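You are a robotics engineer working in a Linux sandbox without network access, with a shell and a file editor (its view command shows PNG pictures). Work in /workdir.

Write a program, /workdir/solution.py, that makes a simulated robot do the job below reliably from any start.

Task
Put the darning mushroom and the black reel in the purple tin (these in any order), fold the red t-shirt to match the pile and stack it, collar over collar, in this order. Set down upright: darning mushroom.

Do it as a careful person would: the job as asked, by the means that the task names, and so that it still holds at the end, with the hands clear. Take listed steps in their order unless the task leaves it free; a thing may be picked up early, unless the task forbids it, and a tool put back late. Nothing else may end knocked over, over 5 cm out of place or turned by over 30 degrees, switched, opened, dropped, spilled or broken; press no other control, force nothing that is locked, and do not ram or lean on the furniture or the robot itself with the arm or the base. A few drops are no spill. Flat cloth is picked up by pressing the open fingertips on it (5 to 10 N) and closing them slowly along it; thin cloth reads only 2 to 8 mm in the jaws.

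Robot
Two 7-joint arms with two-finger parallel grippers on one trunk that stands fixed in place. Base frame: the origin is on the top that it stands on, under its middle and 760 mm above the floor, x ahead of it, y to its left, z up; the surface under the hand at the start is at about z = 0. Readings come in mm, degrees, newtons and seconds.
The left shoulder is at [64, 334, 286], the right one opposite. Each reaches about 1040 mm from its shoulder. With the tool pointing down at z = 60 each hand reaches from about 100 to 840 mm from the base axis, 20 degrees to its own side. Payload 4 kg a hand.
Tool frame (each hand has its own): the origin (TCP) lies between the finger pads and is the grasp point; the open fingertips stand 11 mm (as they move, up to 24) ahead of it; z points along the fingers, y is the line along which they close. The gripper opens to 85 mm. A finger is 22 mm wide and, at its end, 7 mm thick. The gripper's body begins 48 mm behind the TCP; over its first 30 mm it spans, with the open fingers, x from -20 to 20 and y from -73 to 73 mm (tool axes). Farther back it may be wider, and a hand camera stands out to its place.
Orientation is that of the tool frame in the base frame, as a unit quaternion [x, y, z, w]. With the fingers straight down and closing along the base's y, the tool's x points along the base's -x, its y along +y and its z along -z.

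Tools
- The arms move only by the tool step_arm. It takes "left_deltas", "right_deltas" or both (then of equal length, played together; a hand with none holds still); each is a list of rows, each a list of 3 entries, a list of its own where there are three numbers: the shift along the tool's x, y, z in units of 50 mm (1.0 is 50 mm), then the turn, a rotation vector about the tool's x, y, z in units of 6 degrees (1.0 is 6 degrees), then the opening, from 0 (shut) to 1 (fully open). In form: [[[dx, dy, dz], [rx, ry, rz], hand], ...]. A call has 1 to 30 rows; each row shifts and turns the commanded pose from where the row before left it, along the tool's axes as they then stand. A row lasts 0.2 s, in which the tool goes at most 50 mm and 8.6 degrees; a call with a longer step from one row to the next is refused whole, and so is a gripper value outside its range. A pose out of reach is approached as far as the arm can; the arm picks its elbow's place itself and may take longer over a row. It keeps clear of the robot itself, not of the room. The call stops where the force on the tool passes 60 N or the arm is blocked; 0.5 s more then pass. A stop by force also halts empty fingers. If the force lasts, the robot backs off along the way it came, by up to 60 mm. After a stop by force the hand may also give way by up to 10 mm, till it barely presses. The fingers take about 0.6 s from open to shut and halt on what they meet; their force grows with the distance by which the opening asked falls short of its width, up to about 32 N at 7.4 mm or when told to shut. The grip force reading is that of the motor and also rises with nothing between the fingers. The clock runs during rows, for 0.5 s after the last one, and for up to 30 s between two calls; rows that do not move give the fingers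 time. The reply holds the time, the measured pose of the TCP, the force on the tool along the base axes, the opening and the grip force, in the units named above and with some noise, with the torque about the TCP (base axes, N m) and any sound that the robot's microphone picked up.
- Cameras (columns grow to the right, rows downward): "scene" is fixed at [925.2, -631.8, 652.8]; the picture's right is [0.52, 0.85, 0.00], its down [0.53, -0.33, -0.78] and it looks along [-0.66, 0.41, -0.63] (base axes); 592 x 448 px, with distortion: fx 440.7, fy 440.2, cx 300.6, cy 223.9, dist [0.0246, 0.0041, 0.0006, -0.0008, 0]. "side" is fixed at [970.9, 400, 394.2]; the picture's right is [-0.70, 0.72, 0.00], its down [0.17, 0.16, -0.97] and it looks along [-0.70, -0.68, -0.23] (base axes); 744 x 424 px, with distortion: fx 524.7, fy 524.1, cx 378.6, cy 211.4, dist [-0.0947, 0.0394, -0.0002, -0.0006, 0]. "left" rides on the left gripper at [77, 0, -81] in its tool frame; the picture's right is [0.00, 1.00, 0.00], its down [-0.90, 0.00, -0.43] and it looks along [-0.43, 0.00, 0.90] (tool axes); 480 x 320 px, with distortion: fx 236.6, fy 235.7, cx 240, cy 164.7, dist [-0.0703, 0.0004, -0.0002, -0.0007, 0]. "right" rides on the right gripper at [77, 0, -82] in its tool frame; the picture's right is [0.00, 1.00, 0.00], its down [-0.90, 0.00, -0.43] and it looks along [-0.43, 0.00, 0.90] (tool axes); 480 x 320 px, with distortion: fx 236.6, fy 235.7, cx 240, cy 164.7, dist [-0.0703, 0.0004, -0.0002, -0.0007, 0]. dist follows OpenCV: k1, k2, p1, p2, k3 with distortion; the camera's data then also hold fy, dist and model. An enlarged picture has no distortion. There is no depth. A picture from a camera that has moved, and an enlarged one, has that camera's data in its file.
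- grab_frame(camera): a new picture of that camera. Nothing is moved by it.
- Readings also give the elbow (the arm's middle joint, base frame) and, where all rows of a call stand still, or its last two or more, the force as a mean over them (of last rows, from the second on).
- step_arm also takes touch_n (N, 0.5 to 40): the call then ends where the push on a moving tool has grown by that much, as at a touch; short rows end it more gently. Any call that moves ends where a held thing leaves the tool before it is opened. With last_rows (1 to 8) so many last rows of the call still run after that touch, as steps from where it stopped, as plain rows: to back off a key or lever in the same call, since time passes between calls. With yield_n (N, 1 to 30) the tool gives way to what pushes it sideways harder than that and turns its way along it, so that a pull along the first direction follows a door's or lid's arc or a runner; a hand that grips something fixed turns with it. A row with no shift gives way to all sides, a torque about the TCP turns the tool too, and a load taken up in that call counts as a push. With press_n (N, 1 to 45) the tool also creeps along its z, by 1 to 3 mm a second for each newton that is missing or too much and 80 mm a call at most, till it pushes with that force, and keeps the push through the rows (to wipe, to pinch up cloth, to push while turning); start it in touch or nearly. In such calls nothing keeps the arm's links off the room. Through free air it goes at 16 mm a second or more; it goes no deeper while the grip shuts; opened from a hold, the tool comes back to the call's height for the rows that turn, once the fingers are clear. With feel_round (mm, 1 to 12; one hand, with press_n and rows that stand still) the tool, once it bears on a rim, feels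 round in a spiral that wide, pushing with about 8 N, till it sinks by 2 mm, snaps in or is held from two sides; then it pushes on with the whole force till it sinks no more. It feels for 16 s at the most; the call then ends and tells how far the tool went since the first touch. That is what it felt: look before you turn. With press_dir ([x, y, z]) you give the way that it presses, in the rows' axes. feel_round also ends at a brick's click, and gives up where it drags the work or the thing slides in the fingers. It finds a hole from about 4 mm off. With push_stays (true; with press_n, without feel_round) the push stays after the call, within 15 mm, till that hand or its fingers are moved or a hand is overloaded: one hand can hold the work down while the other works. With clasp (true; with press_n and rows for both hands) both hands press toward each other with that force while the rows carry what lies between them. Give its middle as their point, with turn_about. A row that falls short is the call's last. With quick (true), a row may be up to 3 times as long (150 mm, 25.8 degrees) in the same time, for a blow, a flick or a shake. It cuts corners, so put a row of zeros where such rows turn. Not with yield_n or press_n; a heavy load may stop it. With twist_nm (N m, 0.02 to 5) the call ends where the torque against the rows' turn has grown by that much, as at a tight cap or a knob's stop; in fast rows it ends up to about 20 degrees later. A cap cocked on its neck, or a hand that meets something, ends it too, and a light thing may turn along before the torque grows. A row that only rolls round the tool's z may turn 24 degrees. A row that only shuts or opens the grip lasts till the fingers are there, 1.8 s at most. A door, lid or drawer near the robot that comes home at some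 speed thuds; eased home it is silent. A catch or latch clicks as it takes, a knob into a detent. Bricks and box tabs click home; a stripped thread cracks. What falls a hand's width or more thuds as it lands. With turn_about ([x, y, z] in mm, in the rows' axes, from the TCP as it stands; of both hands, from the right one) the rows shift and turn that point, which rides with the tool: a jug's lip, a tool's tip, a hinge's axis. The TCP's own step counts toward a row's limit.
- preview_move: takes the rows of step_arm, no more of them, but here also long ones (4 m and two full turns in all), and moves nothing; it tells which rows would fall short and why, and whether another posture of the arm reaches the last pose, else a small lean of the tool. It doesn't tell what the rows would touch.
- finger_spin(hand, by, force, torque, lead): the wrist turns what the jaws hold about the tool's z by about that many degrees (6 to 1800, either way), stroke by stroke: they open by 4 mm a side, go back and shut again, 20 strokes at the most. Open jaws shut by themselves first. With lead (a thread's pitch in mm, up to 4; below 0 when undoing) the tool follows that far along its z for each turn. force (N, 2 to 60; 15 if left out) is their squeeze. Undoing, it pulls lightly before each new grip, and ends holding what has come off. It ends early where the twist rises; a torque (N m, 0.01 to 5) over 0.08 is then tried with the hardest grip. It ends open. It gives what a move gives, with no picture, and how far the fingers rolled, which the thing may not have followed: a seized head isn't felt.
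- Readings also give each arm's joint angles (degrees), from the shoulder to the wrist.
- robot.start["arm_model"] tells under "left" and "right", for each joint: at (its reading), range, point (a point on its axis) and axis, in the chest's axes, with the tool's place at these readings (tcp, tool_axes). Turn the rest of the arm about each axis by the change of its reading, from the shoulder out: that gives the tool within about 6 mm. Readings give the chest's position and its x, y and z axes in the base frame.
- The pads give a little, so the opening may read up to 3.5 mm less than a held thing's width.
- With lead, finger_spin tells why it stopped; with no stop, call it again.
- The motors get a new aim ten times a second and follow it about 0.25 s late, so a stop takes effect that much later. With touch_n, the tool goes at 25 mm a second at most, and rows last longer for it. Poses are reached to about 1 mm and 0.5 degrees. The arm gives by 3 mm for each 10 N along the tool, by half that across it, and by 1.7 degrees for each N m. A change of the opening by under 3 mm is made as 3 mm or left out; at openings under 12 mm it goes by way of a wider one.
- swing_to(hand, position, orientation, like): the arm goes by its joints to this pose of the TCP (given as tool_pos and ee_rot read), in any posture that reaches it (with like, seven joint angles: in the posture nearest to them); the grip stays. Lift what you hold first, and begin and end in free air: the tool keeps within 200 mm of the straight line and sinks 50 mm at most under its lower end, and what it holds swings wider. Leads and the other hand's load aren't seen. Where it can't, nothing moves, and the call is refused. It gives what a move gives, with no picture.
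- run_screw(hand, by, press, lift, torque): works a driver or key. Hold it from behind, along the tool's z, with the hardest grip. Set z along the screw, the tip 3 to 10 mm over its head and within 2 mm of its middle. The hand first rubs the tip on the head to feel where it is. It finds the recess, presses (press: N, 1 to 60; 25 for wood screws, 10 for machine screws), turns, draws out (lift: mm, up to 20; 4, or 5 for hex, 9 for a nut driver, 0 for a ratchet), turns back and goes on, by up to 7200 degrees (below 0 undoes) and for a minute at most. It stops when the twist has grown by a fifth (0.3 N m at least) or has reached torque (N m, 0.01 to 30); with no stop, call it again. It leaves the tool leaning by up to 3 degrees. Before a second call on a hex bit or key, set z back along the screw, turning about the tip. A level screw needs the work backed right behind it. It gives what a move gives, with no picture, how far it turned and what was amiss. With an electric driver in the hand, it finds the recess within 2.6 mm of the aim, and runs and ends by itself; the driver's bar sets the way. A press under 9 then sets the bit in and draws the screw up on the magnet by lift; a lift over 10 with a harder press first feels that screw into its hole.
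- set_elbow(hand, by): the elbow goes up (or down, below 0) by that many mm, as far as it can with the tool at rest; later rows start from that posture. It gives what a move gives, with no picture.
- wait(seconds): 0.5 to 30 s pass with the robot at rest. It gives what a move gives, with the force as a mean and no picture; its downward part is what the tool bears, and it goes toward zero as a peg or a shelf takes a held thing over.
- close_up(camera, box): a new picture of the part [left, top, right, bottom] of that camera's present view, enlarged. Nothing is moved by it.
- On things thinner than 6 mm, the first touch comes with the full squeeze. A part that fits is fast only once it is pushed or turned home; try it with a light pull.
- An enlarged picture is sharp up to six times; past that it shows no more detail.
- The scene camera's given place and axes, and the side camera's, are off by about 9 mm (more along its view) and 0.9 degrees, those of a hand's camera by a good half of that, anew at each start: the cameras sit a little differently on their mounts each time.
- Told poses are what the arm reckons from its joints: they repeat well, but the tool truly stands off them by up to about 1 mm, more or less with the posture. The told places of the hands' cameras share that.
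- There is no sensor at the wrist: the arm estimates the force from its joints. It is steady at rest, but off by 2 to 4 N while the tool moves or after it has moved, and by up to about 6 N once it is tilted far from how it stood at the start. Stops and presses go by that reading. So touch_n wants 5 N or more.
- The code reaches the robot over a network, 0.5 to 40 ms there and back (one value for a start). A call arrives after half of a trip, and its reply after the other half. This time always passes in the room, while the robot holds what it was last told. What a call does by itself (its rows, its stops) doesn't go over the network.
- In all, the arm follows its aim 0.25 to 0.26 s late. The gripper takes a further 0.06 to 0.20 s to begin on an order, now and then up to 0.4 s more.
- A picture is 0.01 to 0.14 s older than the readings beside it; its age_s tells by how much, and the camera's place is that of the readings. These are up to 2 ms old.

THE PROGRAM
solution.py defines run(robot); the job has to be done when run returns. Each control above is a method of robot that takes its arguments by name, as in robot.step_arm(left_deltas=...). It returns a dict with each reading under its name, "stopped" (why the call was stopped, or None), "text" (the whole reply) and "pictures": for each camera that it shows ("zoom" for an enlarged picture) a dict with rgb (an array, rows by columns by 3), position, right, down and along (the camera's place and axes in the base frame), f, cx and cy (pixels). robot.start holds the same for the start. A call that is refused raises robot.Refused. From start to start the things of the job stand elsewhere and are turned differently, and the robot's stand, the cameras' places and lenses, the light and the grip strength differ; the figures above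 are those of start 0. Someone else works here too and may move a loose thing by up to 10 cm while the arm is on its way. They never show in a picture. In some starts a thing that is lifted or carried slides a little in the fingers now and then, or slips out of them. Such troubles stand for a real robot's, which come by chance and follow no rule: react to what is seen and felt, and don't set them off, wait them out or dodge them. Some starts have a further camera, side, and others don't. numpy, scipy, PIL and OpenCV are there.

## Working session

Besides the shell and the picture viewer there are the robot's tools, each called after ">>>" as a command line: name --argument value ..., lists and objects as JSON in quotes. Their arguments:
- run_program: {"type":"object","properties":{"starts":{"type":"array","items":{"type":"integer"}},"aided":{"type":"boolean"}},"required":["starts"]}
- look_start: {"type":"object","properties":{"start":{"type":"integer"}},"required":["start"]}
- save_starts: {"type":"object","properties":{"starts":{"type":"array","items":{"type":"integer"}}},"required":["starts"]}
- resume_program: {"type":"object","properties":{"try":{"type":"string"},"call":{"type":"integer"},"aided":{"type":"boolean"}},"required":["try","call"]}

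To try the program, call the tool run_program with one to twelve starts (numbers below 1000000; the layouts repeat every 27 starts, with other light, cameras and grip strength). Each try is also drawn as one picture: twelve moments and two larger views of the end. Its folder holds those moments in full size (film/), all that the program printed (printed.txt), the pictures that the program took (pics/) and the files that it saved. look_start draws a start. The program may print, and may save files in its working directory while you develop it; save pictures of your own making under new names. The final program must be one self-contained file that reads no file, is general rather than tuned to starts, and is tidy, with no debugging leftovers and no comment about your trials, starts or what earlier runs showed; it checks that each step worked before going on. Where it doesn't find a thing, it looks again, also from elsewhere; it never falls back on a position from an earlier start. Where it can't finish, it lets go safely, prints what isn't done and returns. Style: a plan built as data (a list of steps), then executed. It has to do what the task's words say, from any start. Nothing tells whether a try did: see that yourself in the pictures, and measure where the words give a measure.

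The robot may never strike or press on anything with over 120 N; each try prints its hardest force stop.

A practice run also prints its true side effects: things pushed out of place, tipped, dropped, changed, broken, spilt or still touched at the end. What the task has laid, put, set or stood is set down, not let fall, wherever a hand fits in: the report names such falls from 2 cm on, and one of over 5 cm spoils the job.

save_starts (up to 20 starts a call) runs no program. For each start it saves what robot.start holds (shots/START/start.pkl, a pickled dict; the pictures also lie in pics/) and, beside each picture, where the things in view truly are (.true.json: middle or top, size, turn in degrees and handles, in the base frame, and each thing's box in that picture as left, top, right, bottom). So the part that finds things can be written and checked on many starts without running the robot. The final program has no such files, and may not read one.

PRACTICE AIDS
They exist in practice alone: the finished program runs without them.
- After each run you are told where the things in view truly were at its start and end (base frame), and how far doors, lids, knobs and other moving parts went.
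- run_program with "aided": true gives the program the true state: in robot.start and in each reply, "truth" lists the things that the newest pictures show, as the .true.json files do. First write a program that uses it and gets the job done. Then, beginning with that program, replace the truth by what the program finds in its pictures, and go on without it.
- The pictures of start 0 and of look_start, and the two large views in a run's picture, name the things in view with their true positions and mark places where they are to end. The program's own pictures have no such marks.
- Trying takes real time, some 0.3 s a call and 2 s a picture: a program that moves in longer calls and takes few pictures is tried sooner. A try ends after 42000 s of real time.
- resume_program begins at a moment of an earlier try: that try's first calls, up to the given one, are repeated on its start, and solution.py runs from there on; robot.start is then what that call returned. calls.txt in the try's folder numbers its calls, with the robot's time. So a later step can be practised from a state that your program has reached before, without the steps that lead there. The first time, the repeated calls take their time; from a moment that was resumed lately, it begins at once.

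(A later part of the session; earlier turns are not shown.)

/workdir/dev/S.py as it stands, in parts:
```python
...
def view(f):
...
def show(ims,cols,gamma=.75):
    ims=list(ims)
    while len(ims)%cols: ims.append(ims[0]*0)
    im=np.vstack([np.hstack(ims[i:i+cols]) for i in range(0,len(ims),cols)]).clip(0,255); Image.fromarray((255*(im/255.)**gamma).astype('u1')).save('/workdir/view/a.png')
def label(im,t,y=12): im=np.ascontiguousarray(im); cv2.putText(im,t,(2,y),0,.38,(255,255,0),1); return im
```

>>> run_program --starts '[0,1,2,3,4,5]' --aided true

```text
start 0: the program ran to its end; ended at 19 s after 28 calls; force stops 0; side effects: none; picture: runs/012_start0/film.png
truly, at the start (base frame, mm): darning mushroom middle [199.0, -119.0, 41.0], turned 135.0 degrees; purple tin top [311.0, -191.0, 13.0], turned 135.0 degrees; black reel middle [221.0, -47.0, 29.0], turned 135.0 degrees; red t-shirt middle [683.0, -362.0, 32.0], its own corners (two of the hem, then the upper outer ends) [[736.0, -303.0, 1.0], [691.0, -360.0, 1.0], [579.0, -328.0, 1.0], [776.0, -378.0, 1.0]], the middle of its top edge [608.0, -406.0, 5.0], 20% lying open; bottle cap middle [351.0, -717.0, 185.0], turned 147.0 degrees; folded yellow t-shirt middle [441.0, -11.0, 40.0], turned 136.0 degrees; water bottle middle [351.0, -717.0, 94.0], turned 147.0 degrees; folded teal t-shirt middle [436.0, -5.0, 19.0], turned 134.0 degrees; white pile board middle [438.0, -7.0, 5.0], turned 135.0 degrees; crumpled tissue middle [320.0, -629.0, 8.0], its own corners [[343.0, -640.0, 0.0], [324.0, -607.0, 0.0], [301.0, -620.0, 0.0], [315.0, -656.0, 0.0]], 56% lying open; butterfly ornament middle [111.0, -741.0, 295.0], turned 135.0 degrees; tub lid middle [339.0, -834.0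, 115.0], turned 139.0 degrees; purple tin middle [311.0, -191.0, 27.0], turned 135.0 degrees; bead loop middle [456.0, -751.0, 5.0], turned to 0.0 degrees (shut -35.0, open 35.0); door key middle [491.0, -755.0, 7.0], turned to 0.0 degrees (shut -35.0, open 35.0); blue door tag middle [511.0, -753.0, 4.0], turned to -0.0 degrees (shut -35.0, open 35.0)
truly, at the end (base frame, mm): darning mushroom middle [199.0, -119.0, 41.0], turned 135.0 degrees; purple tin top [311.0, -191.0, 13.0], turned 135.0 degrees; black reel middle [221.0, -47.0, 29.0], turned 135.0 degrees; red t-shirt middle [683.0, -362.0, 32.0], its own corners (two of the hem, then the upper outer ends) [[736.0, -303.0, 1.0], [691.0, -360.0, 1.0], [579.0, -328.0, 1.0], [776.0, -378.0, 1.0]], the middle of its top edge [608.0, -406.0, 5.0], 20% lying open; bottle cap middle [351.0, -717.0, 185.0], turned 147.0 degrees; water bottle middle [351.0, -717.0, 94.0], turned 147.0 degrees; folded yellow t-shirt middle [441.0, -11.0, 40.0], turned 136.0 degrees; folded teal t-shirt middle [436.0, -5.0, 19.0], turned 134.0 degrees; crumpled tissue middle [320.0, -629.0, 8.0], its own corners [[343.0, -640.0, 0.0], [324.0, -607.0, 0.0], [301.0, -620.0, 0.0], [315.0, -656.0, 0.0]], 56% lying open; white pile board middle [438.0, -7.0, 5.0], turned 135.0 degrees; butterfly ornament middle [111.0, -741.0, 295.0], turned 135.0 degrees; tub lid middle [339.0, -834.0, 115.0], turned 139.0 degrees; bead loop middle [456.0, -751.0, 5.0], turned to 0.0 degrees (shut -35.0, open 35.0); door key middle [491.0, -755.0, 7.0], turned to 0.0 degrees (shut -35.0, open 35.0); blue door tag middle [511.0, -753.0, 4.0], turned to -0.0 degrees (shut -35.0, open 35.0); bunch of keys middle [479.0, -786.0, 4.0], turned 135.0 degrees
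truly, parts that move: bead loop turns from -35 (shut) to 35 (open) degrees: 0 at the start, 0 to 0 on the way, 0 at the end; door key turns from -35 (shut) to 35 (open) degrees: 0 at the start, 0 to 0 on the way, 0 at the end; blue door tag turns from -35 (shut) to 35 (open) degrees: -0 at the start, -0 to -0 on the way, -0 at the end

start 1: the program ran to its end; ended at 15 s after 28 calls; force stops 0; side effects: none; picture: runs/012_start1/film.png
truly, at the start (base frame, mm): darning mushroom middle [157.0, 375.0, 41.0], turned 90.0 degrees; purple tin top [185.0, 245.0, 13.0], turned 90.0 degrees; black reel middle [223.0, 410.0, 29.0], turned 90.0 degrees; red t-shirt middle [333.0, -121.0, 32.0], its own corners (two of the hem, then the upper outer ends) [[254.0, -125.0, 1.0], [326.0, -116.0, 1.0], [382.0, -219.0, 1.0], [278.0, -44.0, 1.0]], the middle of its top edge [417.0, -143.0, 5.0], 20% lying open; folded yellow t-shirt middle [404.0, 280.0, 40.0], turned 91.0 degrees; folded teal t-shirt middle [405.0, 288.0, 19.0], turned 89.0 degrees; white pile board middle [405.0, 285.0, 5.0], turned 90.0 degrees; wrist strap middle [224.0, 630.0, 2.0]; small work board middle [185.0, 300.0, 5.0], turned 90.0 degrees; charging cable plug middle [175.0, 648.0, 3.0], turned 126.0 degrees; purple tin middle [185.0, 245.0, 27.0], turned 90.0 degrees
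truly, at the end (base frame, mm): darning mushroom middle [157.0, 375.0, 41.0], turned 90.0 degrees; purple tin top [185.0, 245.0, 13.0], turned 90.0 degrees; black reel middle [223.0, 410.0, 29.0], turned 90.0 degrees; red t-shirt middle [333.0, -121.0, 32.0], its own corners (two of the hem, then the upper outer ends) [[254.0, -125.0, 1.0], [326.0, -116.0, 1.0], [382.0, -219.0, 1.0], [278.0, -44.0, 1.0]], the middle of its top edge [417.0, -143.0, 5.0], 20% lying open; wrist strap middle [224.0, 630.0, 2.0]; charging cable plug middle [175.0, 648.0, 3.0], turned 126.0 degrees; folded yellow t-shirt middle [404.0, 280.0, 40.0], turned 91.0 degrees; power bank middle [139.0, 715.0, 12.0], turned 79.0 degrees; folded teal t-shirt middle [405.0, 288.0, 19.0], turned 89.0 degrees; white pile board middle [405.0, 285.0, 5.0], turned 90.0 degrees

start 2: the program ran to its end; ended at 18 s after 28 calls; force stops 0; side effects: none; picture: runs/012_start2/film.png
truly, at the start (base frame, mm): darning mushroom middle [157.0, 375.0, 41.0], turned 90.0 degrees; purple tin top [185.0, 245.0, 13.0], turned 90.0 degrees; black reel middle [223.0, 410.0, 29.0], turned 90.0 degrees; red t-shirt middle [327.0, -139.0, 32.0], its own corners (two of the hem, then the upper outer ends) [[406.0, -134.0, 1.0], [334.0, -143.0, 1.0], [278.0, -41.0, 1.0], [382.0, -216.0, 1.0]], the middle of its top edge [243.0, -117.0, 5.0], 20% lying open; folded yellow t-shirt middle [405.0, 260.0, 40.0], turned 91.0 degrees; folded teal t-shirt middle [406.0, 269.0, 19.0], turned 89.0 degrees; white pile board middle [406.0, 265.0, 5.0], turned 90.0 degrees; purple tin middle [185.0, 245.0, 27.0], turned 90.0 degrees; wrist strap middle [224.0, 630.0, 2.0]; small work board middle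 [185.0, 300.0, 5.0], turned 90.0 degrees; charging cable plug middle [175.0, 648.0, 3.0], turned 126.0 degrees
truly, at the end (base frame, mm): darning mushroom middle [157.0, 375.0, 41.0], turned 90.0 degrees; purple tin top [185.0, 245.0, 13.0], turned 90.0 degrees; black reel middle [223.0, 410.0, 29.0], turned 90.0 degrees; red t-shirt middle [327.0, -139.0, 32.0], its own corners (two of the hem, then the upper outer ends) [[406.0, -134.0, 1.0], [334.0, -143.0, 1.0], [278.0, -41.0, 1.0], [382.0, -216.0, 1.0]], the middle of its top edge [243.0, -117.0, 5.0], 20% lying open; folded yellow t-shirt middle [405.0, 260.0, 40.0], turned 91.0 degrees; folded teal t-shirt middle [406.0, 269.0, 19.0], turned 89.0 degrees; white pile board middle [406.0, 265.0, 5.0], turned 90.0 degrees; purple tin middle [185.0, 245.0, 27.0], turned 90.0 degrees; wrist strap middle [224.0, 630.0, 2.0]; charging cable plug middle [175.0, 648.0, 3.0], turned 126.0 degrees; small work board middle [185.0, 300.0, 5.0], turned 90.0 degrees; power bank middle [139.0, 715.0, 12.0], turned 80.0 degrees

start 3: the program ran to its end; ended at 19 s after 28 calls; force stops 0; side effects: none; picture: runs/012_start3/film.png
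truly, at the start (base frame, mm): darning mushroom middle [242.0, -165.0, 41.0], turned 133.0 degrees; purple tin top [351.0, -242.0, 13.0], turned 133.0 degrees; black reel middle [267.0, -95.0, 29.0], turned 133.0 degrees; red t-shirt middle [674.0, -345.0, 32.0], its own corners (two of the hem, then the upper outer ends) [[622.0, -404.0, 1.0], [666.0, -347.0, 1.0], [779.0, -379.0, 1.0], [581.0, -329.0, 1.0]], the middle of its top edge [749.0, -301.0, 5.0], 20% lying open; bottle cap middle [351.0, -717.0, 185.0], turned 147.0 degrees; folded yellow t-shirt middle [446.0, -8.0, 40.0], turned 135.0 degrees; folded teal t-shirt middle [441.0, 0.0, 19.0], turned 132.0 degrees; water bottle middle [351.0, -717.0, 94.0], turned 147.0 degrees; crumpled tissue middle [320.0, -629.0, 8.0], its own corners [[343.0, -640.0, 0.0], [324.0, -607.0, 0.0], [301.0, -620.0, 0.0], [315.0, -656.0, 0.0]], 56% lying open; white pile board middle [444.0, -3.0, 5.0], turned 134.0 degrees; purple tin middle [351.0, -242.0, 27.0], turned 133.0 degrees; butterfly ornament middle [111.0, -741.0, 295.0], turned 135.0 degrees; small work board middle [314.0, -202.0, 5.0], turned 133.0 degrees; aerial cable end middle [-10.0, -599.0, 363.0]; tissue pack middle [210.0, -715.0, 26.0]; tub lid middle [339.0, -834.0, 115.0], turned 139.0 degrees
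truly, at the end (base frame, mm): darning mushroom middle [242.0, -165.0, 41.0], turned 133.0 degrees; purple tin top [351.0, -242.0, 13.0], turned 133.0 degrees; black reel middle [267.0, -95.0, 29.0], turned 133.0 degrees; red t-shirt middle [674.0, -345.0, 32.0], its own corners (two of the hem, then the upper outer ends) [[622.0, -404.0, 1.0], [666.0, -347.0, 1.0], [779.0, -379.0, 1.0], [581.0, -329.0, 1.0]], the middle of its top edge [749.0, -301.0, 5.0], 20% lying open; bottle cap middle [351.0, -717.0, 185.0], turned 147.0 degrees; water bottle middle [351.0, -717.0, 94.0], turned 147.0 degrees; folded yellow t-shirt middle [446.0, -8.0, 40.0], turned 135.0 degrees; crumpled tissue middle [320.0, -629.0, 8.0], its own corners [[343.0, -640.0, 0.0], [324.0, -607.0, 0.0], [301.0, -620.0, 0.0], [315.0, -656.0, 0.0]], 56% lying open; purple tin middle [351.0, -242.0, 27.0], turned 133.0 degrees; folded teal t-shirt middle [441.0, 0.0, 19.0], turned 132.0 degrees; white pile board middle [444.0, -3.0, 5.0], turned 134.0 degrees; butterfly ornament middle [111.0, -741.0, 295.0], turned 135.0 degrees; small work board middle [314.0, -202.0, 5.0], turned 133.0 degrees; aerial cable end middle [-10.0, -599.0, 363.0]; tissue pack middle [210.0, -715.0, 26.0]; tub lid middle [339.0, -834.0, 115.0], turned 139.0 degrees

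start 4: the program ran to its end; ended at 18 s after 28 calls; force stops 0; side effects: none; picture: runs/012_start4/film.png
truly, at the start (base frame, mm): darning mushroom middle [199.0, -119.0, 41.0], turned 135.0 degrees; purple tin top [311.0, -191.0, 13.0], turned 135.0 degrees; black reel middle [221.0, -47.0, 29.0], turned 135.0 degrees; red t-shirt middle [683.0, -362.0, 32.0], its own corners (two of the hem, then the upper outer ends) [[736.0, -303.0, 1.0], [691.0, -360.0, 1.0], [579.0, -328.0, 1.0], [776.0, -378.0, 1.0]], the middle of its top edge [608.0, -406.0, 5.0], 20% lying open; bottle cap middle [351.0, -717.0, 185.0], turned 147.0 degrees; water bottle middle [351.0, -717.0, 94.0], turned 147.0 degrees; folded yellow t-shirt middle [424.0, 10.0, 40.0], turned 138.0 degrees; butterfly ornament middle [111.0, -741.0, 295.0], turned 135.0 degrees; crumpled tissue middle [320.0, -629.0, 8.0], its own corners [[343.0, -640.0, 0.0], [324.0, -607.0, 0.0], [301.0, -620.0, 0.0], [315.0, -656.0, 0.0]], 56% lying open; folded teal t-shirt middle [418.0, 14.0, 19.0], turned 136.0 degrees; white pile board middle [421.0, 15.0, 5.0], turned 137.0 degrees; aerial cable end middle [-10.0, -599.0, 363.0]; tub lid middle [339.0, -834.0, 115.0], turned 139.0 degrees; purple tin middle [311.0, -191.0, 27.0], turned 135.0 degrees; tissue pack middle [210.0, -715.0, 26.0]; small work board middle [272.0, -152.0, 5.0], turned 135.0 degrees
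truly, at the end (base frame, mm): darning mushroom middle [199.0, -119.0, 41.0], turned 135.0 degrees; purple tin top [311.0, -191.0, 13.0], turned 135.0 degrees; black reel middle [221.0, -47.0, 29.0], turned 135.0 degrees; red t-shirt middle [683.0, -362.0, 32.0], its own corners (two of the hem, then the upper outer ends) [[736.0, -303.0, 1.0], [691.0, -360.0, 1.0], [579.0, -328.0, 1.0], [776.0, -378.0, 1.0]], the middle of its top edge [608.0, -406.0, 5.0], 20% lying open; bottle cap middle [351.0, -717.0, 185.0], turned 147.0 degrees; water bottle middle [351.0, -717.0, 94.0], turned 147.0 degrees; folded yellow t-shirt middle [424.0, 10.0, 40.0], turned 138.0 degrees; butterfly ornament middle [111.0, -741.0, 295.0], turned 135.0 degrees; crumpled tissue middle [320.0, -629.0, 8.0], its own corners [[343.0, -640.0, 0.0], [324.0, -607.0, 0.0], [301.0, -620.0, 0.0], [315.0, -656.0, 0.0]], 56% lying open; folded teal t-shirt middle [418.0, 14.0, 19.0], turned 136.0 degrees; white pile board middle [421.0, 15.0, 5.0], turned 137.0 degrees; aerial cable end middle [-10.0, -599.0, 363.0]; tub lid middle [339.0, -834.0, 115.0], turned 139.0 degrees; tissue pack middle [210.0, -715.0, 26.0]; bead loop middle [456.0, -751.0, 5.0], turned to 0.0 degrees (shut -35.0, open 35.0); door key middle [491.0, -755.0, 7.0], turned to 0.0 degrees (shut -35.0, open 35.0)
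truly, parts that move: bead loop turns from -35 (shut) to 35 (open) degrees: 0 at the start, 0 to 0 on the way, 0 at the end; door key turns from -35 (shut) to 35 (open) degrees: 0 at the start, 0 to 0 on the way, 0 at the end

start 5: the program ran to its end; ended at 19 s after 28 calls; force stops 0; side effects: none; picture: runs/012_start5/film.png
truly, at the start (base frame, mm): darning mushroom middle [157.0, 375.0, 41.0], turned 90.0 degrees; purple tin top [185.0, 245.0, 13.0], turned 90.0 degrees; black reel middle [223.0, 410.0, 29.0], turned 90.0 degrees; red t-shirt middle [333.0, -121.0, 32.0], its own corners (two of the hem, then the upper outer ends) [[254.0, -125.0, 1.0], [326.0, -116.0, 1.0], [382.0, -219.0, 1.0], [278.0, -44.0, 1.0]], the middle of its top edge [417.0, -143.0, 5.0], 20% lying open; folded yellow t-shirt middle [404.0, 280.0, 40.0], turned 91.0 degrees; wrist strap middle [224.0, 630.0, 2.0]; folded teal t-shirt middle [405.0, 289.0, 19.0], turned 89.0 degrees; white pile board middle [405.0, 285.0, 5.0], turned 90.0 degrees; charging cable plug middle [175.0, 648.0, 3.0], turned 126.0 degrees; power bank middle [139.0, 715.0, 12.0], turned 80.0 degrees; purple tin middle [185.0, 245.0, 27.0], turned 90.0 degrees
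truly, at the end (base frame, mm): darning mushroom middle [157.0, 375.0, 41.0], turned 90.0 degrees; purple tin top [185.0, 245.0, 13.0], turned 90.0 degrees; black reel middle [223.0, 410.0, 29.0], turned 90.0 degrees; red t-shirt middle [333.0, -121.0, 32.0], its own corners (two of the hem, then the upper outer ends) [[254.0, -125.0, 1.0], [326.0, -116.0, 1.0], [382.0, -219.0, 1.0], [278.0, -44.0, 1.0]], the middle of its top edge [417.0, -143.0, 5.0], 20% lying open; folded yellow t-shirt middle [404.0, 280.0, 40.0], turned 91.0 degrees; folded teal t-shirt middle [405.0, 289.0, 19.0], turned 89.0 degrees; white pile board middle [405.0, 285.0, 5.0], turned 90.0 degrees; wrist strap middle [224.0, 630.0, 2.0]; charging cable plug middle [175.0, 648.0, 3.0], turned 126.0 degrees; power bank middle [139.0, 715.0, 12.0], turned 80.0 degrees; purple tin middle [185.0, 245.0, 27.0], turned 90.0 degrees
```

>>> run_program --starts '[6,7,8,9,11,12]' --aided true

```text
start 6: the program ran to its end; ended at 17 s after 28 calls; force stops 0; side effects: none; picture: runs/013_start6/film.png
truly, at the start (base frame, mm): darning mushroom middle [157.0, 375.0, 41.0], turned 90.0 degrees; purple tin top [185.0, 245.0, 13.0], turned 90.0 degrees; black reel middle [223.0, 410.0, 29.0], turned 90.0 degrees; red t-shirt middle [330.0, -143.0, 35.0], its own corners (two of the hem, then the upper outer ends) [[323.0, -187.0, 1.0], [303.0, -137.0, 2.0], [320.0, -27.0, 1.0], [388.0, -183.0, 1.0]], the middle of its top edge [331.0, -114.0, 56.0], 18% lying open; folded yellow t-shirt middle [404.0, 280.0, 40.0], turned 91.0 degrees; folded teal t-shirt middle [405.0, 288.0, 19.0], turned 89.0 degrees; white pile board middle [405.0, 285.0, 5.0], turned 90.0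 degrees; wrist strap middle [224.0, 630.0, 2.0]; small work board middle [185.0, 300.0, 5.0], turned 90.0 degrees; charging cable plug middle [175.0, 648.0, 3.0], turned 126.0 degrees; purple tin middle [185.0, 245.0, 27.0], turned 90.0 degrees
truly, at the end (base frame, mm): darning mushroom middle [157.0, 375.0, 41.0], turned 90.0 degrees; purple tin top [185.0, 245.0, 13.0], turned 90.0 degrees; black reel middle [223.0, 410.0, 29.0], turned 90.0 degrees; red t-shirt middle [330.0, -143.0, 35.0], its own corners (two of the hem, then the upper outer ends) [[323.0, -187.0, 1.0], [303.0, -137.0, 2.0], [320.0, -27.0, 1.0], [388.0, -183.0, 1.0]], the middle of its top edge [331.0, -114.0, 56.0], 18% lying open; wrist strap middle [224.0, 630.0, 2.0]; charging cable plug middle [175.0, 648.0, 3.0], turned 126.0 degrees; folded yellow t-shirt middle [404.0, 280.0, 40.0], turned 91.0 degrees; power bank middle [139.0, 715.0, 12.0], turned 79.0 degrees; folded teal t-shirt middle [405.0, 288.0, 19.0], turned 89.0 degrees; white pile board middle [405.0, 285.0, 5.0], turned 90.0 degrees

start 7: the program ran to its end; ended at 17 s after 28 calls; force stops 0; side effects: none; picture: runs/013_start7/film.png
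truly, at the start (base frame, mm): darning mushroom middle [157.0, 375.0, 41.0], turned 90.0 degrees; purple tin top [185.0, 245.0, 13.0], turned 90.0 degrees; black reel middle [223.0, 410.0, 29.0], turned 90.0 degrees; red t-shirt middle [333.0, -121.0, 32.0], its own corners (two of the hem, then the upper outer ends) [[254.0, -125.0, 1.0], [326.0, -116.0, 1.0], [382.0, -219.0, 1.0], [278.0, -44.0, 1.0]], the middle of its top edge [417.0, -143.0, 5.0], 20% lying open; folded yellow t-shirt middle [404.0, 280.0, 40.0], turned 91.0 degrees; folded teal t-shirt middle [405.0, 289.0, 19.0], turned 89.0 degrees; white pile board middle [405.0, 285.0, 5.0], turned 90.0 degrees; purple tin middle [185.0, 245.0, 27.0], turned 90.0 degrees; wrist strap middle [224.0, 630.0, 2.0]; small work board middle [185.0, 300.0, 5.0], turned 90.0 degrees
truly, at the end (base frame, mm): darning mushroom middle [157.0, 375.0, 41.0], turned 90.0 degrees; purple tin top [185.0, 245.0, 13.0], turned 90.0 degrees; black reel middle [223.0, 410.0, 29.0], turned 90.0 degrees; red t-shirt middle [333.0, -121.0, 32.0], its own corners (two of the hem, then the upper outer ends) [[254.0, -125.0, 1.0], [326.0, -116.0, 1.0], [382.0, -219.0, 1.0], [278.0, -44.0, 1.0]], the middle of its top edge [417.0, -143.0, 5.0], 20% lying open; folded yellow t-shirt middle [404.0, 280.0, 40.0], turned 91.0 degrees; folded teal t-shirt middle [405.0, 289.0, 19.0], turned 89.0 degrees; white pile board middle [405.0, 285.0, 5.0], turned 90.0 degrees; wrist strap middle [224.0, 630.0, 2.0]; purple tin middle [185.0, 245.0, 27.0], turned 90.0 degrees; charging cable plug middle [175.0, 648.0, 3.0], turned 126.0 degrees; power bank middle [139.0, 715.0, 12.0], turned 80.0 degrees; small work board middle [185.0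, 300.0, 5.0], turned 90.0 degrees

start 8: the program ran to its end; ended at 18 s after 28 calls; force stops 0; side effects: none; picture: runs/013_start8/film.png
truly, at the start (base frame, mm): darning mushroom middle [199.0, -119.0, 41.0], turned 135.0 degrees; purple tin top [311.0, -191.0, 13.0], turned 135.0 degrees; black reel middle [221.0, -47.0, 29.0], turned 135.0 degrees; red t-shirt middle [688.0, -363.0, 35.0], its own corners (two of the hem, then the upper outer ends) [[714.0, -398.0, 1.0], [665.0, -377.0, 2.0], [600.0, -288.0, 1.0], [757.0, -350.0, 1.0]], the middle of its top edge [668.0, -341.0, 56.0], 18% lying open; bottle cap middle [351.0, -717.0, 185.0], turned 147.0 degrees; water bottle middle [351.0, -717.0, 94.0], turned 147.0 degrees; folded yellow t-shirt middle [443.0, -7.0, 40.0], turned 134.0 degrees; butterfly ornament middle [111.0, -741.0, 295.0], turned 135.0 degrees; folded teal t-shirt middle [437.0, 1.0, 19.0], turned 132.0 degrees; crumpled tissue middle [320.0, -629.0, 8.0], its own corners [[343.0, -640.0, 0.0], [324.0, -607.0, 0.0], [301.0, -620.0, 0.0], [315.0, -656.0, 0.0]], 56% lying open; white pile board middle [441.0, -3.0, 5.0], turned 133.0 degrees; tub lid middle [339.0, -834.0, 115.0], turned 139.0 degrees; aerial cable end middle [-10.0, -599.0, 363.0]; purple tin middle [311.0, -191.0, 27.0], turned 135.0 degrees; tissue pack middle [210.0, -715.0, 26.0]; small work board middle [272.0, -152.0, 5.0], turned 135.0 degrees
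truly, at the end (base frame, mm): darning mushroom middle [199.0, -119.0, 41.0], turned 135.0 degrees; purple tin top [311.0, -191.0, 13.0], turned 135.0 degrees; black reel middle [221.0, -47.0, 29.0], turned 135.0 degrees; red t-shirt middle [688.0, -363.0, 35.0], its own corners (two of the hem, then the upper outer ends) [[714.0, -398.0, 1.0], [665.0, -377.0, 2.0], [600.0, -288.0, 1.0], [757.0, -350.0, 1.0]], the middle of its top edge [668.0, -341.0, 56.0], 18% lying open; bottle cap middle [351.0, -717.0, 185.0], turned 147.0 degrees; water bottle middle [351.0, -717.0, 94.0], turned 147.0 degrees; folded yellow t-shirt middle [443.0, -7.0, 40.0], turned 134.0 degrees; butterfly ornament middle [111.0, -741.0, 295.0], turned 135.0 degrees; folded teal t-shirt middle [437.0, 1.0, 19.0], turned 132.0 degrees; crumpled tissue middle [320.0, -629.0, 8.0], its own corners [[343.0, -640.0, 0.0], [324.0, -607.0, 0.0], [301.0, -620.0, 0.0], [315.0, -656.0, 0.0]], 56% lying open; white pile board middle [441.0, -3.0, 5.0], turned 133.0 degrees; tub lid middle [339.0, -834.0, 115.0], turned 139.0 degrees; aerial cable end middle [-10.0, -599.0, 363.0]; tissue pack middle [210.0, -715.0, 26.0]; bead loop middle [456.0, -751.0, 5.0], turned to 0.0 degrees (shut -35.0, open 35.0); door key middle [491.0, -755.0, 7.0], turned to 0.0 degrees (shut -35.0, open 35.0)
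truly, parts that move: bead loop turns from -35 (shut) to 35 (open) degrees: 0 at the start, 0 to 0 on the way, 0 at the end; door key turns from -35 (shut) to 35 (open) degrees: 0 at the start, 0 to 0 on the way, 0 at the end

start 9: the program ran to its end; ended at 21 s after 28 calls; force stops 0; side effects: none; picture: runs/013_start9/film.png
truly, at the start (base frame, mm): darning mushroom middle [199.0, -119.0, 41.0], turned 135.0 degrees; purple tin top [311.0, -191.0, 13.0], turned 135.0 degrees; black reel middle [221.0, -47.0, 29.0], turned 135.0 degrees; red t-shirt middle [688.0, -363.0, 35.0], its own corners (two of the hem, then the upper outer ends) [[714.0, -398.0, 1.0], [665.0, -377.0, 2.0], [600.0, -288.0, 1.0], [757.0, -350.0, 1.0]], the middle of its top edge [668.0, -341.0, 56.0], 18% lying open; bottle cap middle [351.0, -717.0, 185.0], turned 147.0 degrees; folded yellow t-shirt middle [436.0, 5.0, 40.0], turned 136.0 degrees; water bottle middle [351.0, -717.0, 94.0], turned 147.0 degrees; folded teal t-shirt middle [431.0, 11.0, 19.0], turned 134.0 degrees; crumpled tissue middle [320.0, -629.0, 8.0], its own corners [[343.0, -640.0, 0.0], [324.0, -607.0, 0.0], [301.0, -620.0, 0.0], [315.0, -656.0, 0.0]], 56% lying open; white pile board middle [433.0, 9.0, 5.0], turned 135.0 degrees; butterfly ornament middle [111.0, -741.0, 295.0], turned 135.0 degrees; tub lid middle [339.0, -834.0, 115.0], turned 139.0 degrees; bead loop middle [456.0, -751.0, 5.0], turned to 0.0 degrees (shut -35.0, open 35.0); purple tin middle [311.0, -191.0, 27.0], turned 135.0 degrees; door key middle [491.0, -755.0, 7.0], turned to 0.0 degrees (shut -35.0, open 35.0); blue door tag middle [511.0, -753.0, 4.0], turned to -0.0 degrees (shut -35.0, open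 35.0)
truly, at the end (base frame, mm): darning mushroom middle [199.0, -119.0, 41.0], turned 135.0 degrees; purple tin top [311.0, -191.0, 13.0], turned 135.0 degrees; black reel middle [221.0, -47.0, 29.0], turned 135.0 degrees; red t-shirt middle [688.0, -363.0, 35.0], its own corners (two of the hem, then the upper outer ends) [[714.0, -398.0, 1.0], [665.0, -377.0, 2.0], [600.0, -288.0, 1.0], [757.0, -350.0, 1.0]], the middle of its top edge [668.0, -341.0, 56.0], 18% lying open; bottle cap middle [351.0, -717.0, 185.0], turned 147.0 degrees; water bottle middle [351.0, -717.0, 94.0], turned 147.0 degrees; folded yellow t-shirt middle [436.0, 5.0, 40.0], turned 136.0 degrees; crumpled tissue middle [320.0, -629.0, 8.0], its own corners [[343.0, -640.0, 0.0], [324.0, -607.0, 0.0], [301.0, -620.0, 0.0], [315.0, -656.0, 0.0]], 56% lying open; folded teal t-shirt middle [431.0, 11.0, 19.0], turned 134.0 degrees; white pile board middle [433.0, 9.0, 5.0], turned 135.0 degrees; butterfly ornament middle [111.0, -741.0, 295.0], turned 135.0 degrees; tub lid middle [339.0, -834.0, 115.0], turned 139.0 degrees; bead loop middle [456.0, -751.0, 5.0], turned to 0.0 degrees (shut -35.0, open 35.0); door key middle [491.0, -755.0, 7.0], turned to 0.0 degrees (shut -35.0, open 35.0); blue door tag middle [511.0, -753.0, 4.0], turned to -0.0 degrees (shut -35.0, open 35.0); tissue pack middle [210.0, -715.0, 26.0]
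truly, parts that move: bead loop turns from -35 (shut) to 35 (open) degrees: 0 at the start, 0 to 0 on the way, 0 at the end; door key turns from -35 (shut) to 35 (open) degrees: 0 at the start, 0 to 0 on the way, 0 at the end; blue door tag turns from -35 (shut) to 35 (open) degrees: -0 at the start, -0 to -0 on the way, -0 at the end

start 11: the program ran to its end; ended at 22 s after 28 calls; force stops 0; side effects: none; picture: runs/013_start11/film.png
truly, at the start (base frame, mm): darning mushroom middle [153.0, 176.0, 41.0], turned 88.0 degrees; purple tin top [177.0, 45.0, 13.0], turned 88.0 degrees; black reel middle [221.0, 209.0, 29.0], turned 88.0 degrees; red t-shirt middle [331.0, -343.0, 35.0], its own corners (two of the hem, then the upper outer ends) [[323.0, -387.0, 1.0], [303.0, -337.0, 2.0], [321.0, -227.0, 1.0], [388.0, -382.0, 1.0]], the middle of its top edge [331.0, -313.0, 56.0], 18% lying open; folded yellow t-shirt middle [410.0, 73.0, 40.0], turned 93.0 degrees; folded teal t-shirt middle [409.0, 80.0, 19.0], turned 90.0 degrees; white pile board middle [411.0, 78.0, 5.0], turned 92.0 degrees; purple tin middle [177.0, 45.0, 27.0], turned 88.0 degrees; small work board middle [179.0, 100.0, 5.0], turned 88.0 degrees
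truly, at the end (base frame, mm): darning mushroom middle [153.0, 176.0, 41.0], turned 88.0 degrees; purple tin top [177.0, 45.0, 13.0], turned 88.0 degrees; black reel middle [221.0, 209.0, 29.0], turned 88.0 degrees; red t-shirt middle [331.0, -343.0, 35.0], its own corners (two of the hem, then the upper outer ends) [[323.0, -387.0, 1.0], [303.0, -337.0, 2.0], [321.0, -227.0, 1.0], [388.0, -382.0, 1.0]], the middle of its top edge [331.0, -313.0, 56.0], 18% lying open; folded yellow t-shirt middle [410.0, 73.0, 40.0], turned 93.0 degrees; folded teal t-shirt middle [409.0, 80.0, 19.0], turned 90.0 degrees; white pile board middle [411.0, 78.0, 5.0], turned 92.0 degrees; wrist strap middle [224.0, 430.0, 2.0]; small work board middle [179.0, 100.0, 5.0], turned 88.0 degrees; purple tin middle [177.0, 45.0, 27.0], turned 88.0 degrees; charging cable plug middle [175.0, 448.0, 3.0], turned 126.0 degrees

start 12: the program ran to its end; ended at 20 s after 28 calls; force stops 0; side effects: none; picture: runs/013_start12/film.png
truly, at the start (base frame, mm): darning mushroom middle [231.0, -154.0, 41.0], turned 130.0 degrees; purple tin top [336.0, -235.0, 13.0], turned 130.0 degrees; black reel middle [259.0, -85.0, 29.0], turned 130.0 degrees; red t-shirt middle [683.0, -362.0, 32.0], its own corners (two of the hem, then the upper outer ends) [[736.0, -303.0, 1.0], [691.0, -360.0, 1.0], [579.0, -328.0, 1.0], [776.0, -378.0, 1.0]], the middle of its top edge [608.0, -406.0, 5.0], 20% lying open; folded yellow t-shirt middle [441.0, -11.0, 40.0], turned 136.0 degrees; folded teal t-shirt middle [436.0, -5.0, 19.0], turned 134.0 degrees; white pile board middle [438.0, -7.0, 5.0], turned 135.0 degrees; bottle cap middle [351.0, -717.0, 185.0], turned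 147.0 degrees; water bottle middle [351.0, -717.0, 94.0], turned 147.0 degrees; crumpled tissue middle [320.0, -629.0, 8.0], its own corners [[343.0, -640.0, 0.0], [324.0, -607.0, 0.0], [301.0, -620.0, 0.0], [315.0, -656.0, 0.0]], 56% lying open; purple tin middle [336.0, -235.0, 27.0], turned 130.0 degrees; butterfly ornament middle [112.0, -741.0, 295.0], turned 135.0 degrees; small work board middle [300.0, -193.0, 5.0], turned 130.0 degrees; aerial cable end middle [-10.0, -599.0, 363.0]; tub lid middle [339.0, -834.0, 115.0], turned 139.0 degrees; tissue pack middle [210.0, -715.0, 26.0]
truly, at the end (base frame, mm): darning mushroom middle [231.0, -154.0, 41.0], turned 130.0 degrees; purple tin top [336.0, -235.0, 13.0], turned 130.0 degrees; black reel middle [259.0, -85.0, 29.0], turned 130.0 degrees; red t-shirt middle [683.0, -362.0, 32.0], its own corners (two of the hem, then the upper outer ends) [[736.0, -303.0, 1.0], [691.0, -360.0, 1.0], [579.0, -328.0, 1.0], [776.0, -378.0, 1.0]], the middle of its top edge [608.0, -406.0, 5.0], 20% lying open; folded yellow t-shirt middle [441.0, -11.0, 40.0], turned 136.0 degrees; bottle cap middle [351.0, -717.0, 185.0], turned 147.0 degrees; folded teal t-shirt middle [436.0, -5.0, 19.0], turned 134.0 degrees; white pile board middle [438.0, -7.0, 5.0], turned 135.0 degrees; water bottle middle [351.0, -717.0, 94.0], turned 147.0 degrees; crumpled tissue middle [320.0, -629.0, 8.0], its own corners [[343.0, -640.0, 0.0], [324.0, -607.0, 0.0], [301.0, -620.0, 0.0], [315.0, -656.0, 0.0]], 56% lying open; purple tin middle [336.0, -235.0, 27.0], turned 130.0 degrees; butterfly ornament middle [112.0, -741.0, 295.0], turned 135.0 degrees; aerial cable end middle [-10.0, -599.0, 363.0]; small work board middle [300.0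, -193.0, 5.0], turned 130.0 degrees; tub lid middle [339.0, -834.0, 115.0], turned 139.0 degrees; tissue pack middle [210.0, -715.0, 26.0]
```

```bash
cd /workdir; grep -h "^wall" runs/012_start0/log.txt runs/013_start6/log.txt; grep -v "^  \." runs/012_start0/log.txt | cut -c1-700 | grep -v "^left_\|^right_\|^time\|^chest"
```

```text
wall 1798436023.2690983
wall 1798436096.103697
wall 1798436155.871202
wall 1798436218.6134737
wall 1798436023.2690983
===== preview ok [0.2s]
{'stopped': None, 'every row is in reach': ''}
every row is in reach
===== preview far [0.6s]
{'stopped': None, 'left hand would fall short': 'row 2, 3 (row 2: joint 4, 6 at its end (1 is at the shoulder); short by 569.0 mm and 0.0 degrees; another posture of the arm reaches the last pose)'}
left hand would fall short: row 2, 3 (row 2: joint 4, 6 at its end (1 is at the shoulder); short by 569.0 mm and 0.0 degrees; another posture of the arm reaches the last pose)
===== preview clash [0.6s]
{'stopped': None, 'left hand would fall short': 'row 2 (row 2: joint 6 at its end (1 is at the shoulder); short by 327.0 mm and 0.0 degrees; no clear posture reaches the last pose from here)'}
left hand would fall short: row 2 (row 2: joint 6 at its end (1 is at the shoulder); short by 327.0 mm and 0.0 degrees; no clear posture reaches the last pose from here)
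===== preview body [0.9s]
{'stopped': None, 'left hand would fall short': "row 2 (row 2: the arm would meet the robot's body; short by 27.0 mm and 0.0 degrees; no clear posture reaches the last pose from here; it does with the tool turned by [-11.0, 11.0, 0.0] degrees about the base axes)"}
left hand would fall short: row 2 (row 2: the arm would meet the robot's body; short by 27.0 mm and 0.0 degrees; no clear posture reaches the last pose from here; it does with the tool turned by [-11.0, 11.0, 0.0] degrees about the base axes)
===== preview spin [0.7s]
{'stopped': None, 'left hand would fall short': 'row 1, 2, 3 (row 1: joint 6, 7 at its end (1 is at the shoulder); short by 1.0 mm and 20.0 degrees; another posture of the arm reaches the last pose)'}
left hand would fall short: row 1, 2, 3 (row 1: joint 6, 7 at its end (1 is at the shoulder); short by 1.0 mm and 20.0 degrees; another posture of the arm reaches the last pose)
===== preview spin2 [0.3s]
{'stopped': None, 'every row is in reach': ''}
every row is in reach
===== elbow down [13.6s]
{'stopped': None, 'time': 10.3, 'left_tool_pos': [457.4, -46.5, 372.3], 'left_ee_rot': [0.0, 1.0, 0.0, 0.0], 'left_ft_force': [0.8, 0.0, -1.1], 'left_wrist_torque': [-0.09, 0.18, -0.02], 'left_finger_gap': 0.0, 'left_finger_force': 22.1, 'left_joint angles': [20.8, 54.8, -94.9, 45.4, 66.0, 117.0, 106.3], 'left_elbow': [382.0, 221.0, 534.0], 'right_tool_pos': [435.3, -549.1, 363.4], 'right_ee_rot': [0.0, 1.0, 0.0, 0.0], 'right_ft_force': [0.1, 0.0, -0.1], 'right_wrist_torque': [0.01, 0.01, -0.01], 'right_finger_gap': 0.0, 'right_finger_force': 26.1, 'right_joint angles': [-3.2, 18.5, 39.8, 77.3, -11.7, 88.3, -138.1], 'right_elbow': [197.2, -343.9, 684.1], 'chest position': [0.0, 0.0, 285.9], 
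===== elbow up [12.3s]
{'stopped': None, 'time': 13.4, 'left_tool_pos': [457.3, -46.4, 372.5], 'left_ee_rot': [0.0, 1.0, 0.0, 0.0], 'left_ft_force': [0.2, -0.3, -2.3], 'left_wrist_torque': [0.01, 0.02, 0.0], 'left_finger_gap': 0.0, 'left_finger_force': 21.6, 'left_joint angles': [33.7, 36.1, -23.9, 46.3, 14.0, 99.7, 129.0], 'left_elbow': [268.1, 198.1, 626.9], 'left hand out of reach, approached as far as the arm can': 'row 1', 'right_tool_pos': [435.3, -549.1, 363.3], 'right_ee_rot': [0.0, 1.0, 0.0, 0.0], 'right_ft_force': [-0.1, 0.0, 0.0], 'right_wrist_torque': [0.01, -0.01, 0.0], 'right_finger_gap': 0.0, 'right_finger_force': 25.5, 'right_joint angles': [-3.2, 18.5, 39.8, 77.3, -11.7, 88.3, -138.1], 'right_elbo
left hand out of reach, approached as far as the arm can: row 1
===== elbow up r [6.0s]
{'stopped': None, 'time': 15.1, 'left_tool_pos': [457.4, -46.5, 372.5], 'left_ee_rot': [0.0, 1.0, 0.0, 0.0], 'left_ft_force': [0.2, -0.4, -2.4], 'left_wrist_torque': [0.03, 0.02, 0.0], 'left_finger_gap': 0.0, 'left_finger_force': 21.9, 'left_joint angles': [33.7, 36.1, -24.0, 46.3, 14.1, 99.7, 128.9], 'left_elbow': [268.1, 198.1, 626.9], 'right_tool_pos': [435.3, -549.2, 363.5], 'right_ee_rot': [0.0, 1.0, 0.0, 0.0], 'right_ft_force': [-0.5, 0.2, -0.3], 'right_wrist_torque': [-0.05, -0.08, 0.1], 'right_finger_gap': 0.0, 'right_finger_force': 25.8, 'right_joint angles': [-20.6, 16.6, 14.0, 76.6, -4.0, 87.3, -145.7], 'right_elbow': [171.9, -378.2, 688.9], 'right hand out of reach, approached as
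right hand out of reach, approached as far as the arm can: row 1
===== wait [3.0s]
{'stopped': None, 'time': 16.1, 'left_tool_pos': [457.4, -46.4, 372.4], 'left_ee_rot': [0.0, 1.0, 0.0, 0.0], 'left_ft_force': [0.1, -0.5, -2.4], 'left_mean force': [0.2, -0.44, -2.39], 'left_wrist_torque': [0.03, 0.01, -0.01], 'left_finger_gap': 0.0, 'left_finger_force': 22.1, 'left_joint angles': [33.7, 36.1, -24.0, 46.3, 14.1, 99.7, 128.9], 'left_elbow': [268.1, 198.1, 626.9], 'right_tool_pos': [435.3, -549.1, 363.3], 'right_ee_rot': [0.0, 1.0, 0.0, 0.0], 'right_ft_force': [-0.6, 0.3, -0.4], 'right_mean force': [-0.59, 0.24, -0.35], 'right_wrist_torque': [-0.06, -0.1, 0.11], 'right_finger_gap': 0.0, 'right_finger_force': 25.6, 'right_joint angles': [-20.6, 16.6, 14.1, 76.6, -4.0, 87.3, -14
===== swing [7.8s]
{'stopped': None, 'time': 17.8, 'left_tool_pos': [457.1, 104.1, 372.3], 'left_ee_rot': [0.0, 1.0, -0.001, 0.001], 'left_ft_force': [0.8, -0.8, -0.1], 'left_wrist_torque': [0.1, 0.09, -0.17], 'left_finger_gap': 0.0, 'left_finger_force': 22.7, 'left_joint angles': [13.3, 21.8, -25.7, 69.6, 9.2, 90.5, 142.7], 'left_elbow': [210.9, 300.9, 678.0], 'right_tool_pos': [435.4, -548.9, 363.3], 'right_ee_rot': [0.0, 1.0, 0.0, 0.0], 'right_ft_force': [-0.6, 0.2, -0.4], 'right_wrist_torque': [-0.05, -0.09, 0.1], 'right_finger_gap': 0.0, 'right_finger_force': 25.5, 'right_joint angles': [-20.5, 16.6, 14.1, 76.6, -4.0, 87.3, -145.7], 'right_elbow': [171.9, -378.2, 688.9], 'chest position': [0.0, 0.0, 285.9
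===== swing like [4.1s]
{'stopped': None, 'time': 18.9, 'left_tool_pos': [457.4, 103.6, 372.1], 'left_ee_rot': [0.0, 1.0, 0.0, 0.0], 'left_ft_force': [0.1, -0.2, -2.1], 'left_wrist_torque': [0.16, 0.03, 0.05], 'left_finger_gap': 0.0, 'left_finger_force': 21.9, 'left_joint angles': [17.9, 21.1, -18.3, 69.6, 6.5, 90.3, 144.9], 'left_elbow': [203.9, 290.0, 679.0], 'right_tool_pos': [435.3, -549.1, 363.4], 'right_ee_rot': [0.0, 1.0, 0.0, 0.0], 'right_ft_force': [-0.6, 0.1, -0.3], 'right_wrist_torque': [-0.04, -0.09, 0.11], 'right_finger_gap': 0.0, 'right_finger_force': 25.8, 'right_joint angles': [-20.5, 16.6, 14.1, 76.7, -4.0, 87.2, -145.7], 'right_elbow': [171.9, -378.2, 688.9], 'chest position': [0.0, 0.0, 285.9], '
wall 1798436096.103697
```

```bash
cd /workdir; ls runs/012_start0; cat > /tmp/f2.py <<'E'
import sys; sys.path.insert(0,'/workdir/dev')
from S import *
ims=[]
for r in ('012_start0','012_start3','013_start9'):
    for f in sorted(glob.glob(f'/workdir/runs/{r}/p*left.pkl')):
        v=view(f); ims.append(label(cv2.resize(v.rgb,None,fx=.8,fy=.8,interpolation=cv2.INTER_AREA).clip(0,255).astype('u1'),v.name))
show(ims,5,.7)
E
python3 /tmp/f2.py; grep "^  \." runs/011_start11/log.txt | sed -n 40,75p | cut -c1-60
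```

```text
calls.txt
film
film.png
log.txt
p000_gap85_left.pkl
p001_gap85_right.pkl
p002_gap40_left.pkl
p003_gap40_zleft.pkl
p004_gap40_right.pkl
p005_gap40_zright.pkl
p006_gap0_left.pkl
p007_gap0_zleft.pkl
p008_gap0_right.pkl
p009_gap0_zright.pkl
pics
printed.txt
solution.py
  . things t=116.6 n4 [6s] r [305 52 367 88 7 17] e2 F[-1 0 
  . things t=119.8 n7 [7s] r [223 184 364 92 -4 19] e1 F[-2 
  . things t=123.0 n7 [7s] r [95 75 370 92 -7 13] e1 F[-1 0 
  . things t=126.2 n7 [7s] r [200 -76 369 96 -1 13] e1 F[-2 
  . look t=130.4 n11 [10s] r [295 -426 320 88 4 20] e1 F[-2 
  . pinch t=133.5 n10 [11s] r [275 -250 72 59 -9 -15] e1 F[2
  . pinch t=134.8 n4 [41s] r [275 -250 2 59 -9 -15] e3 F[0 -
  . pinch t=136.3 n5 [84s] r [291 -260 4 59 -9 -15] e2 F[-1 
  . carry t=141.1 n20 [187s] r [190 -746 510 -20 7 -14] e1 F
  . carry t=145.6 n20 [192s] r [369 -253 12 -20 -11 4] e1 F[
  . letgo t=148.4 n9 [104s] r [379 -227 82 -20 -11 4] e2 F[0
  . look t=151.6 n11 [17s] r [266 -512 255 -25 4 -1] e1 F[0 
  . pinch t=157.4 n22 [20s] l [379 -244 68 10 0 0] e1 F[0 1 
  . pinch t=158.8 n4 [40s] l [379 -249 -2 10 0 0] e5 F[0 0 6
  . pinch t=160.3 n5 [82s] l [382 -267 1 10 0 0] e4 F[1 2 1]
  . stretch t=161.8 n4 [64s] l [382 -267 91 10 0 -7] e4 F[2 
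  . stretch t=163.4 n5 [53s] l [395 -247 91 10 0 -7] e1 F[0 
  . carry t=170.0 n30 [261s] l [225 -95 10 41 0 0] e1 F[2 -1
  . letgo t=172.9 n9 [102s] l [198 -95 80 41 0 0] e1 F[2 2 -
  . look t=175.8 n11 [9s] l [198 -95 150 41 0 0] e1 F[1 1 -2
  . pinch t=179.4 n12 [9s] l [487 -130 68 -35 0 0] e2 F[1 0 
  . pinch t=180.8 n4 [21s] l [486 -134 -2 -35 0 0] e3 F[0 2 
  . pinch t=182.3 n5 [40s] l [475 -149 1 -35 0 0] e3 F[2 2 2
  . stretch t=183.6 n4 [37s] l [475 -149 91 -35 0 0] e1 F[1 
  . stretch t=184.6 n2 [22s] l [475 -140 91 -35 0 0] e2 F[0 
  . carry t=191.2 n30 [141s] l [153 -181 10 -39 0 0] e2 F[1 
  . letgo t=194.2 n9 [63s] l [126 -181 80 -39 0 0] e2 F[1 0 
  . look t=197.4 n13 [15s] l [280 -184 478 -82 8 -23] e1 F[1
  . look t=198.7 n3 [3s] l [245 -163 478 -84 7 -24] e1 F[1 1
  . look t=199.9 n3 [3s] l [244 -162 478 -84 7 -24] e1 F[2 2
  . look t=201.1 n3 [3s] l [243 -160 478 -84 7 -24] e1 F[1 1
  . look t=203.1 n3 [3s] l [246 -162 478 -84 7 -24] e1 F[3 1
  . look t=204.3 n3 [3s] l [245 -162 478 -84 7 -24] e1 F[3 1
  . look t=205.6 n3 [3s] l [244 -162 478 -84 7 -24] e1 F[2 2
  . look t=206.8 n3 [3s] l [244 -161 478 -84 7 -24] e1 F[0 1
  . pinch t=210.9 n15 [10s] l [137 -163 72 3 -18 -1] e2 F[2 
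```

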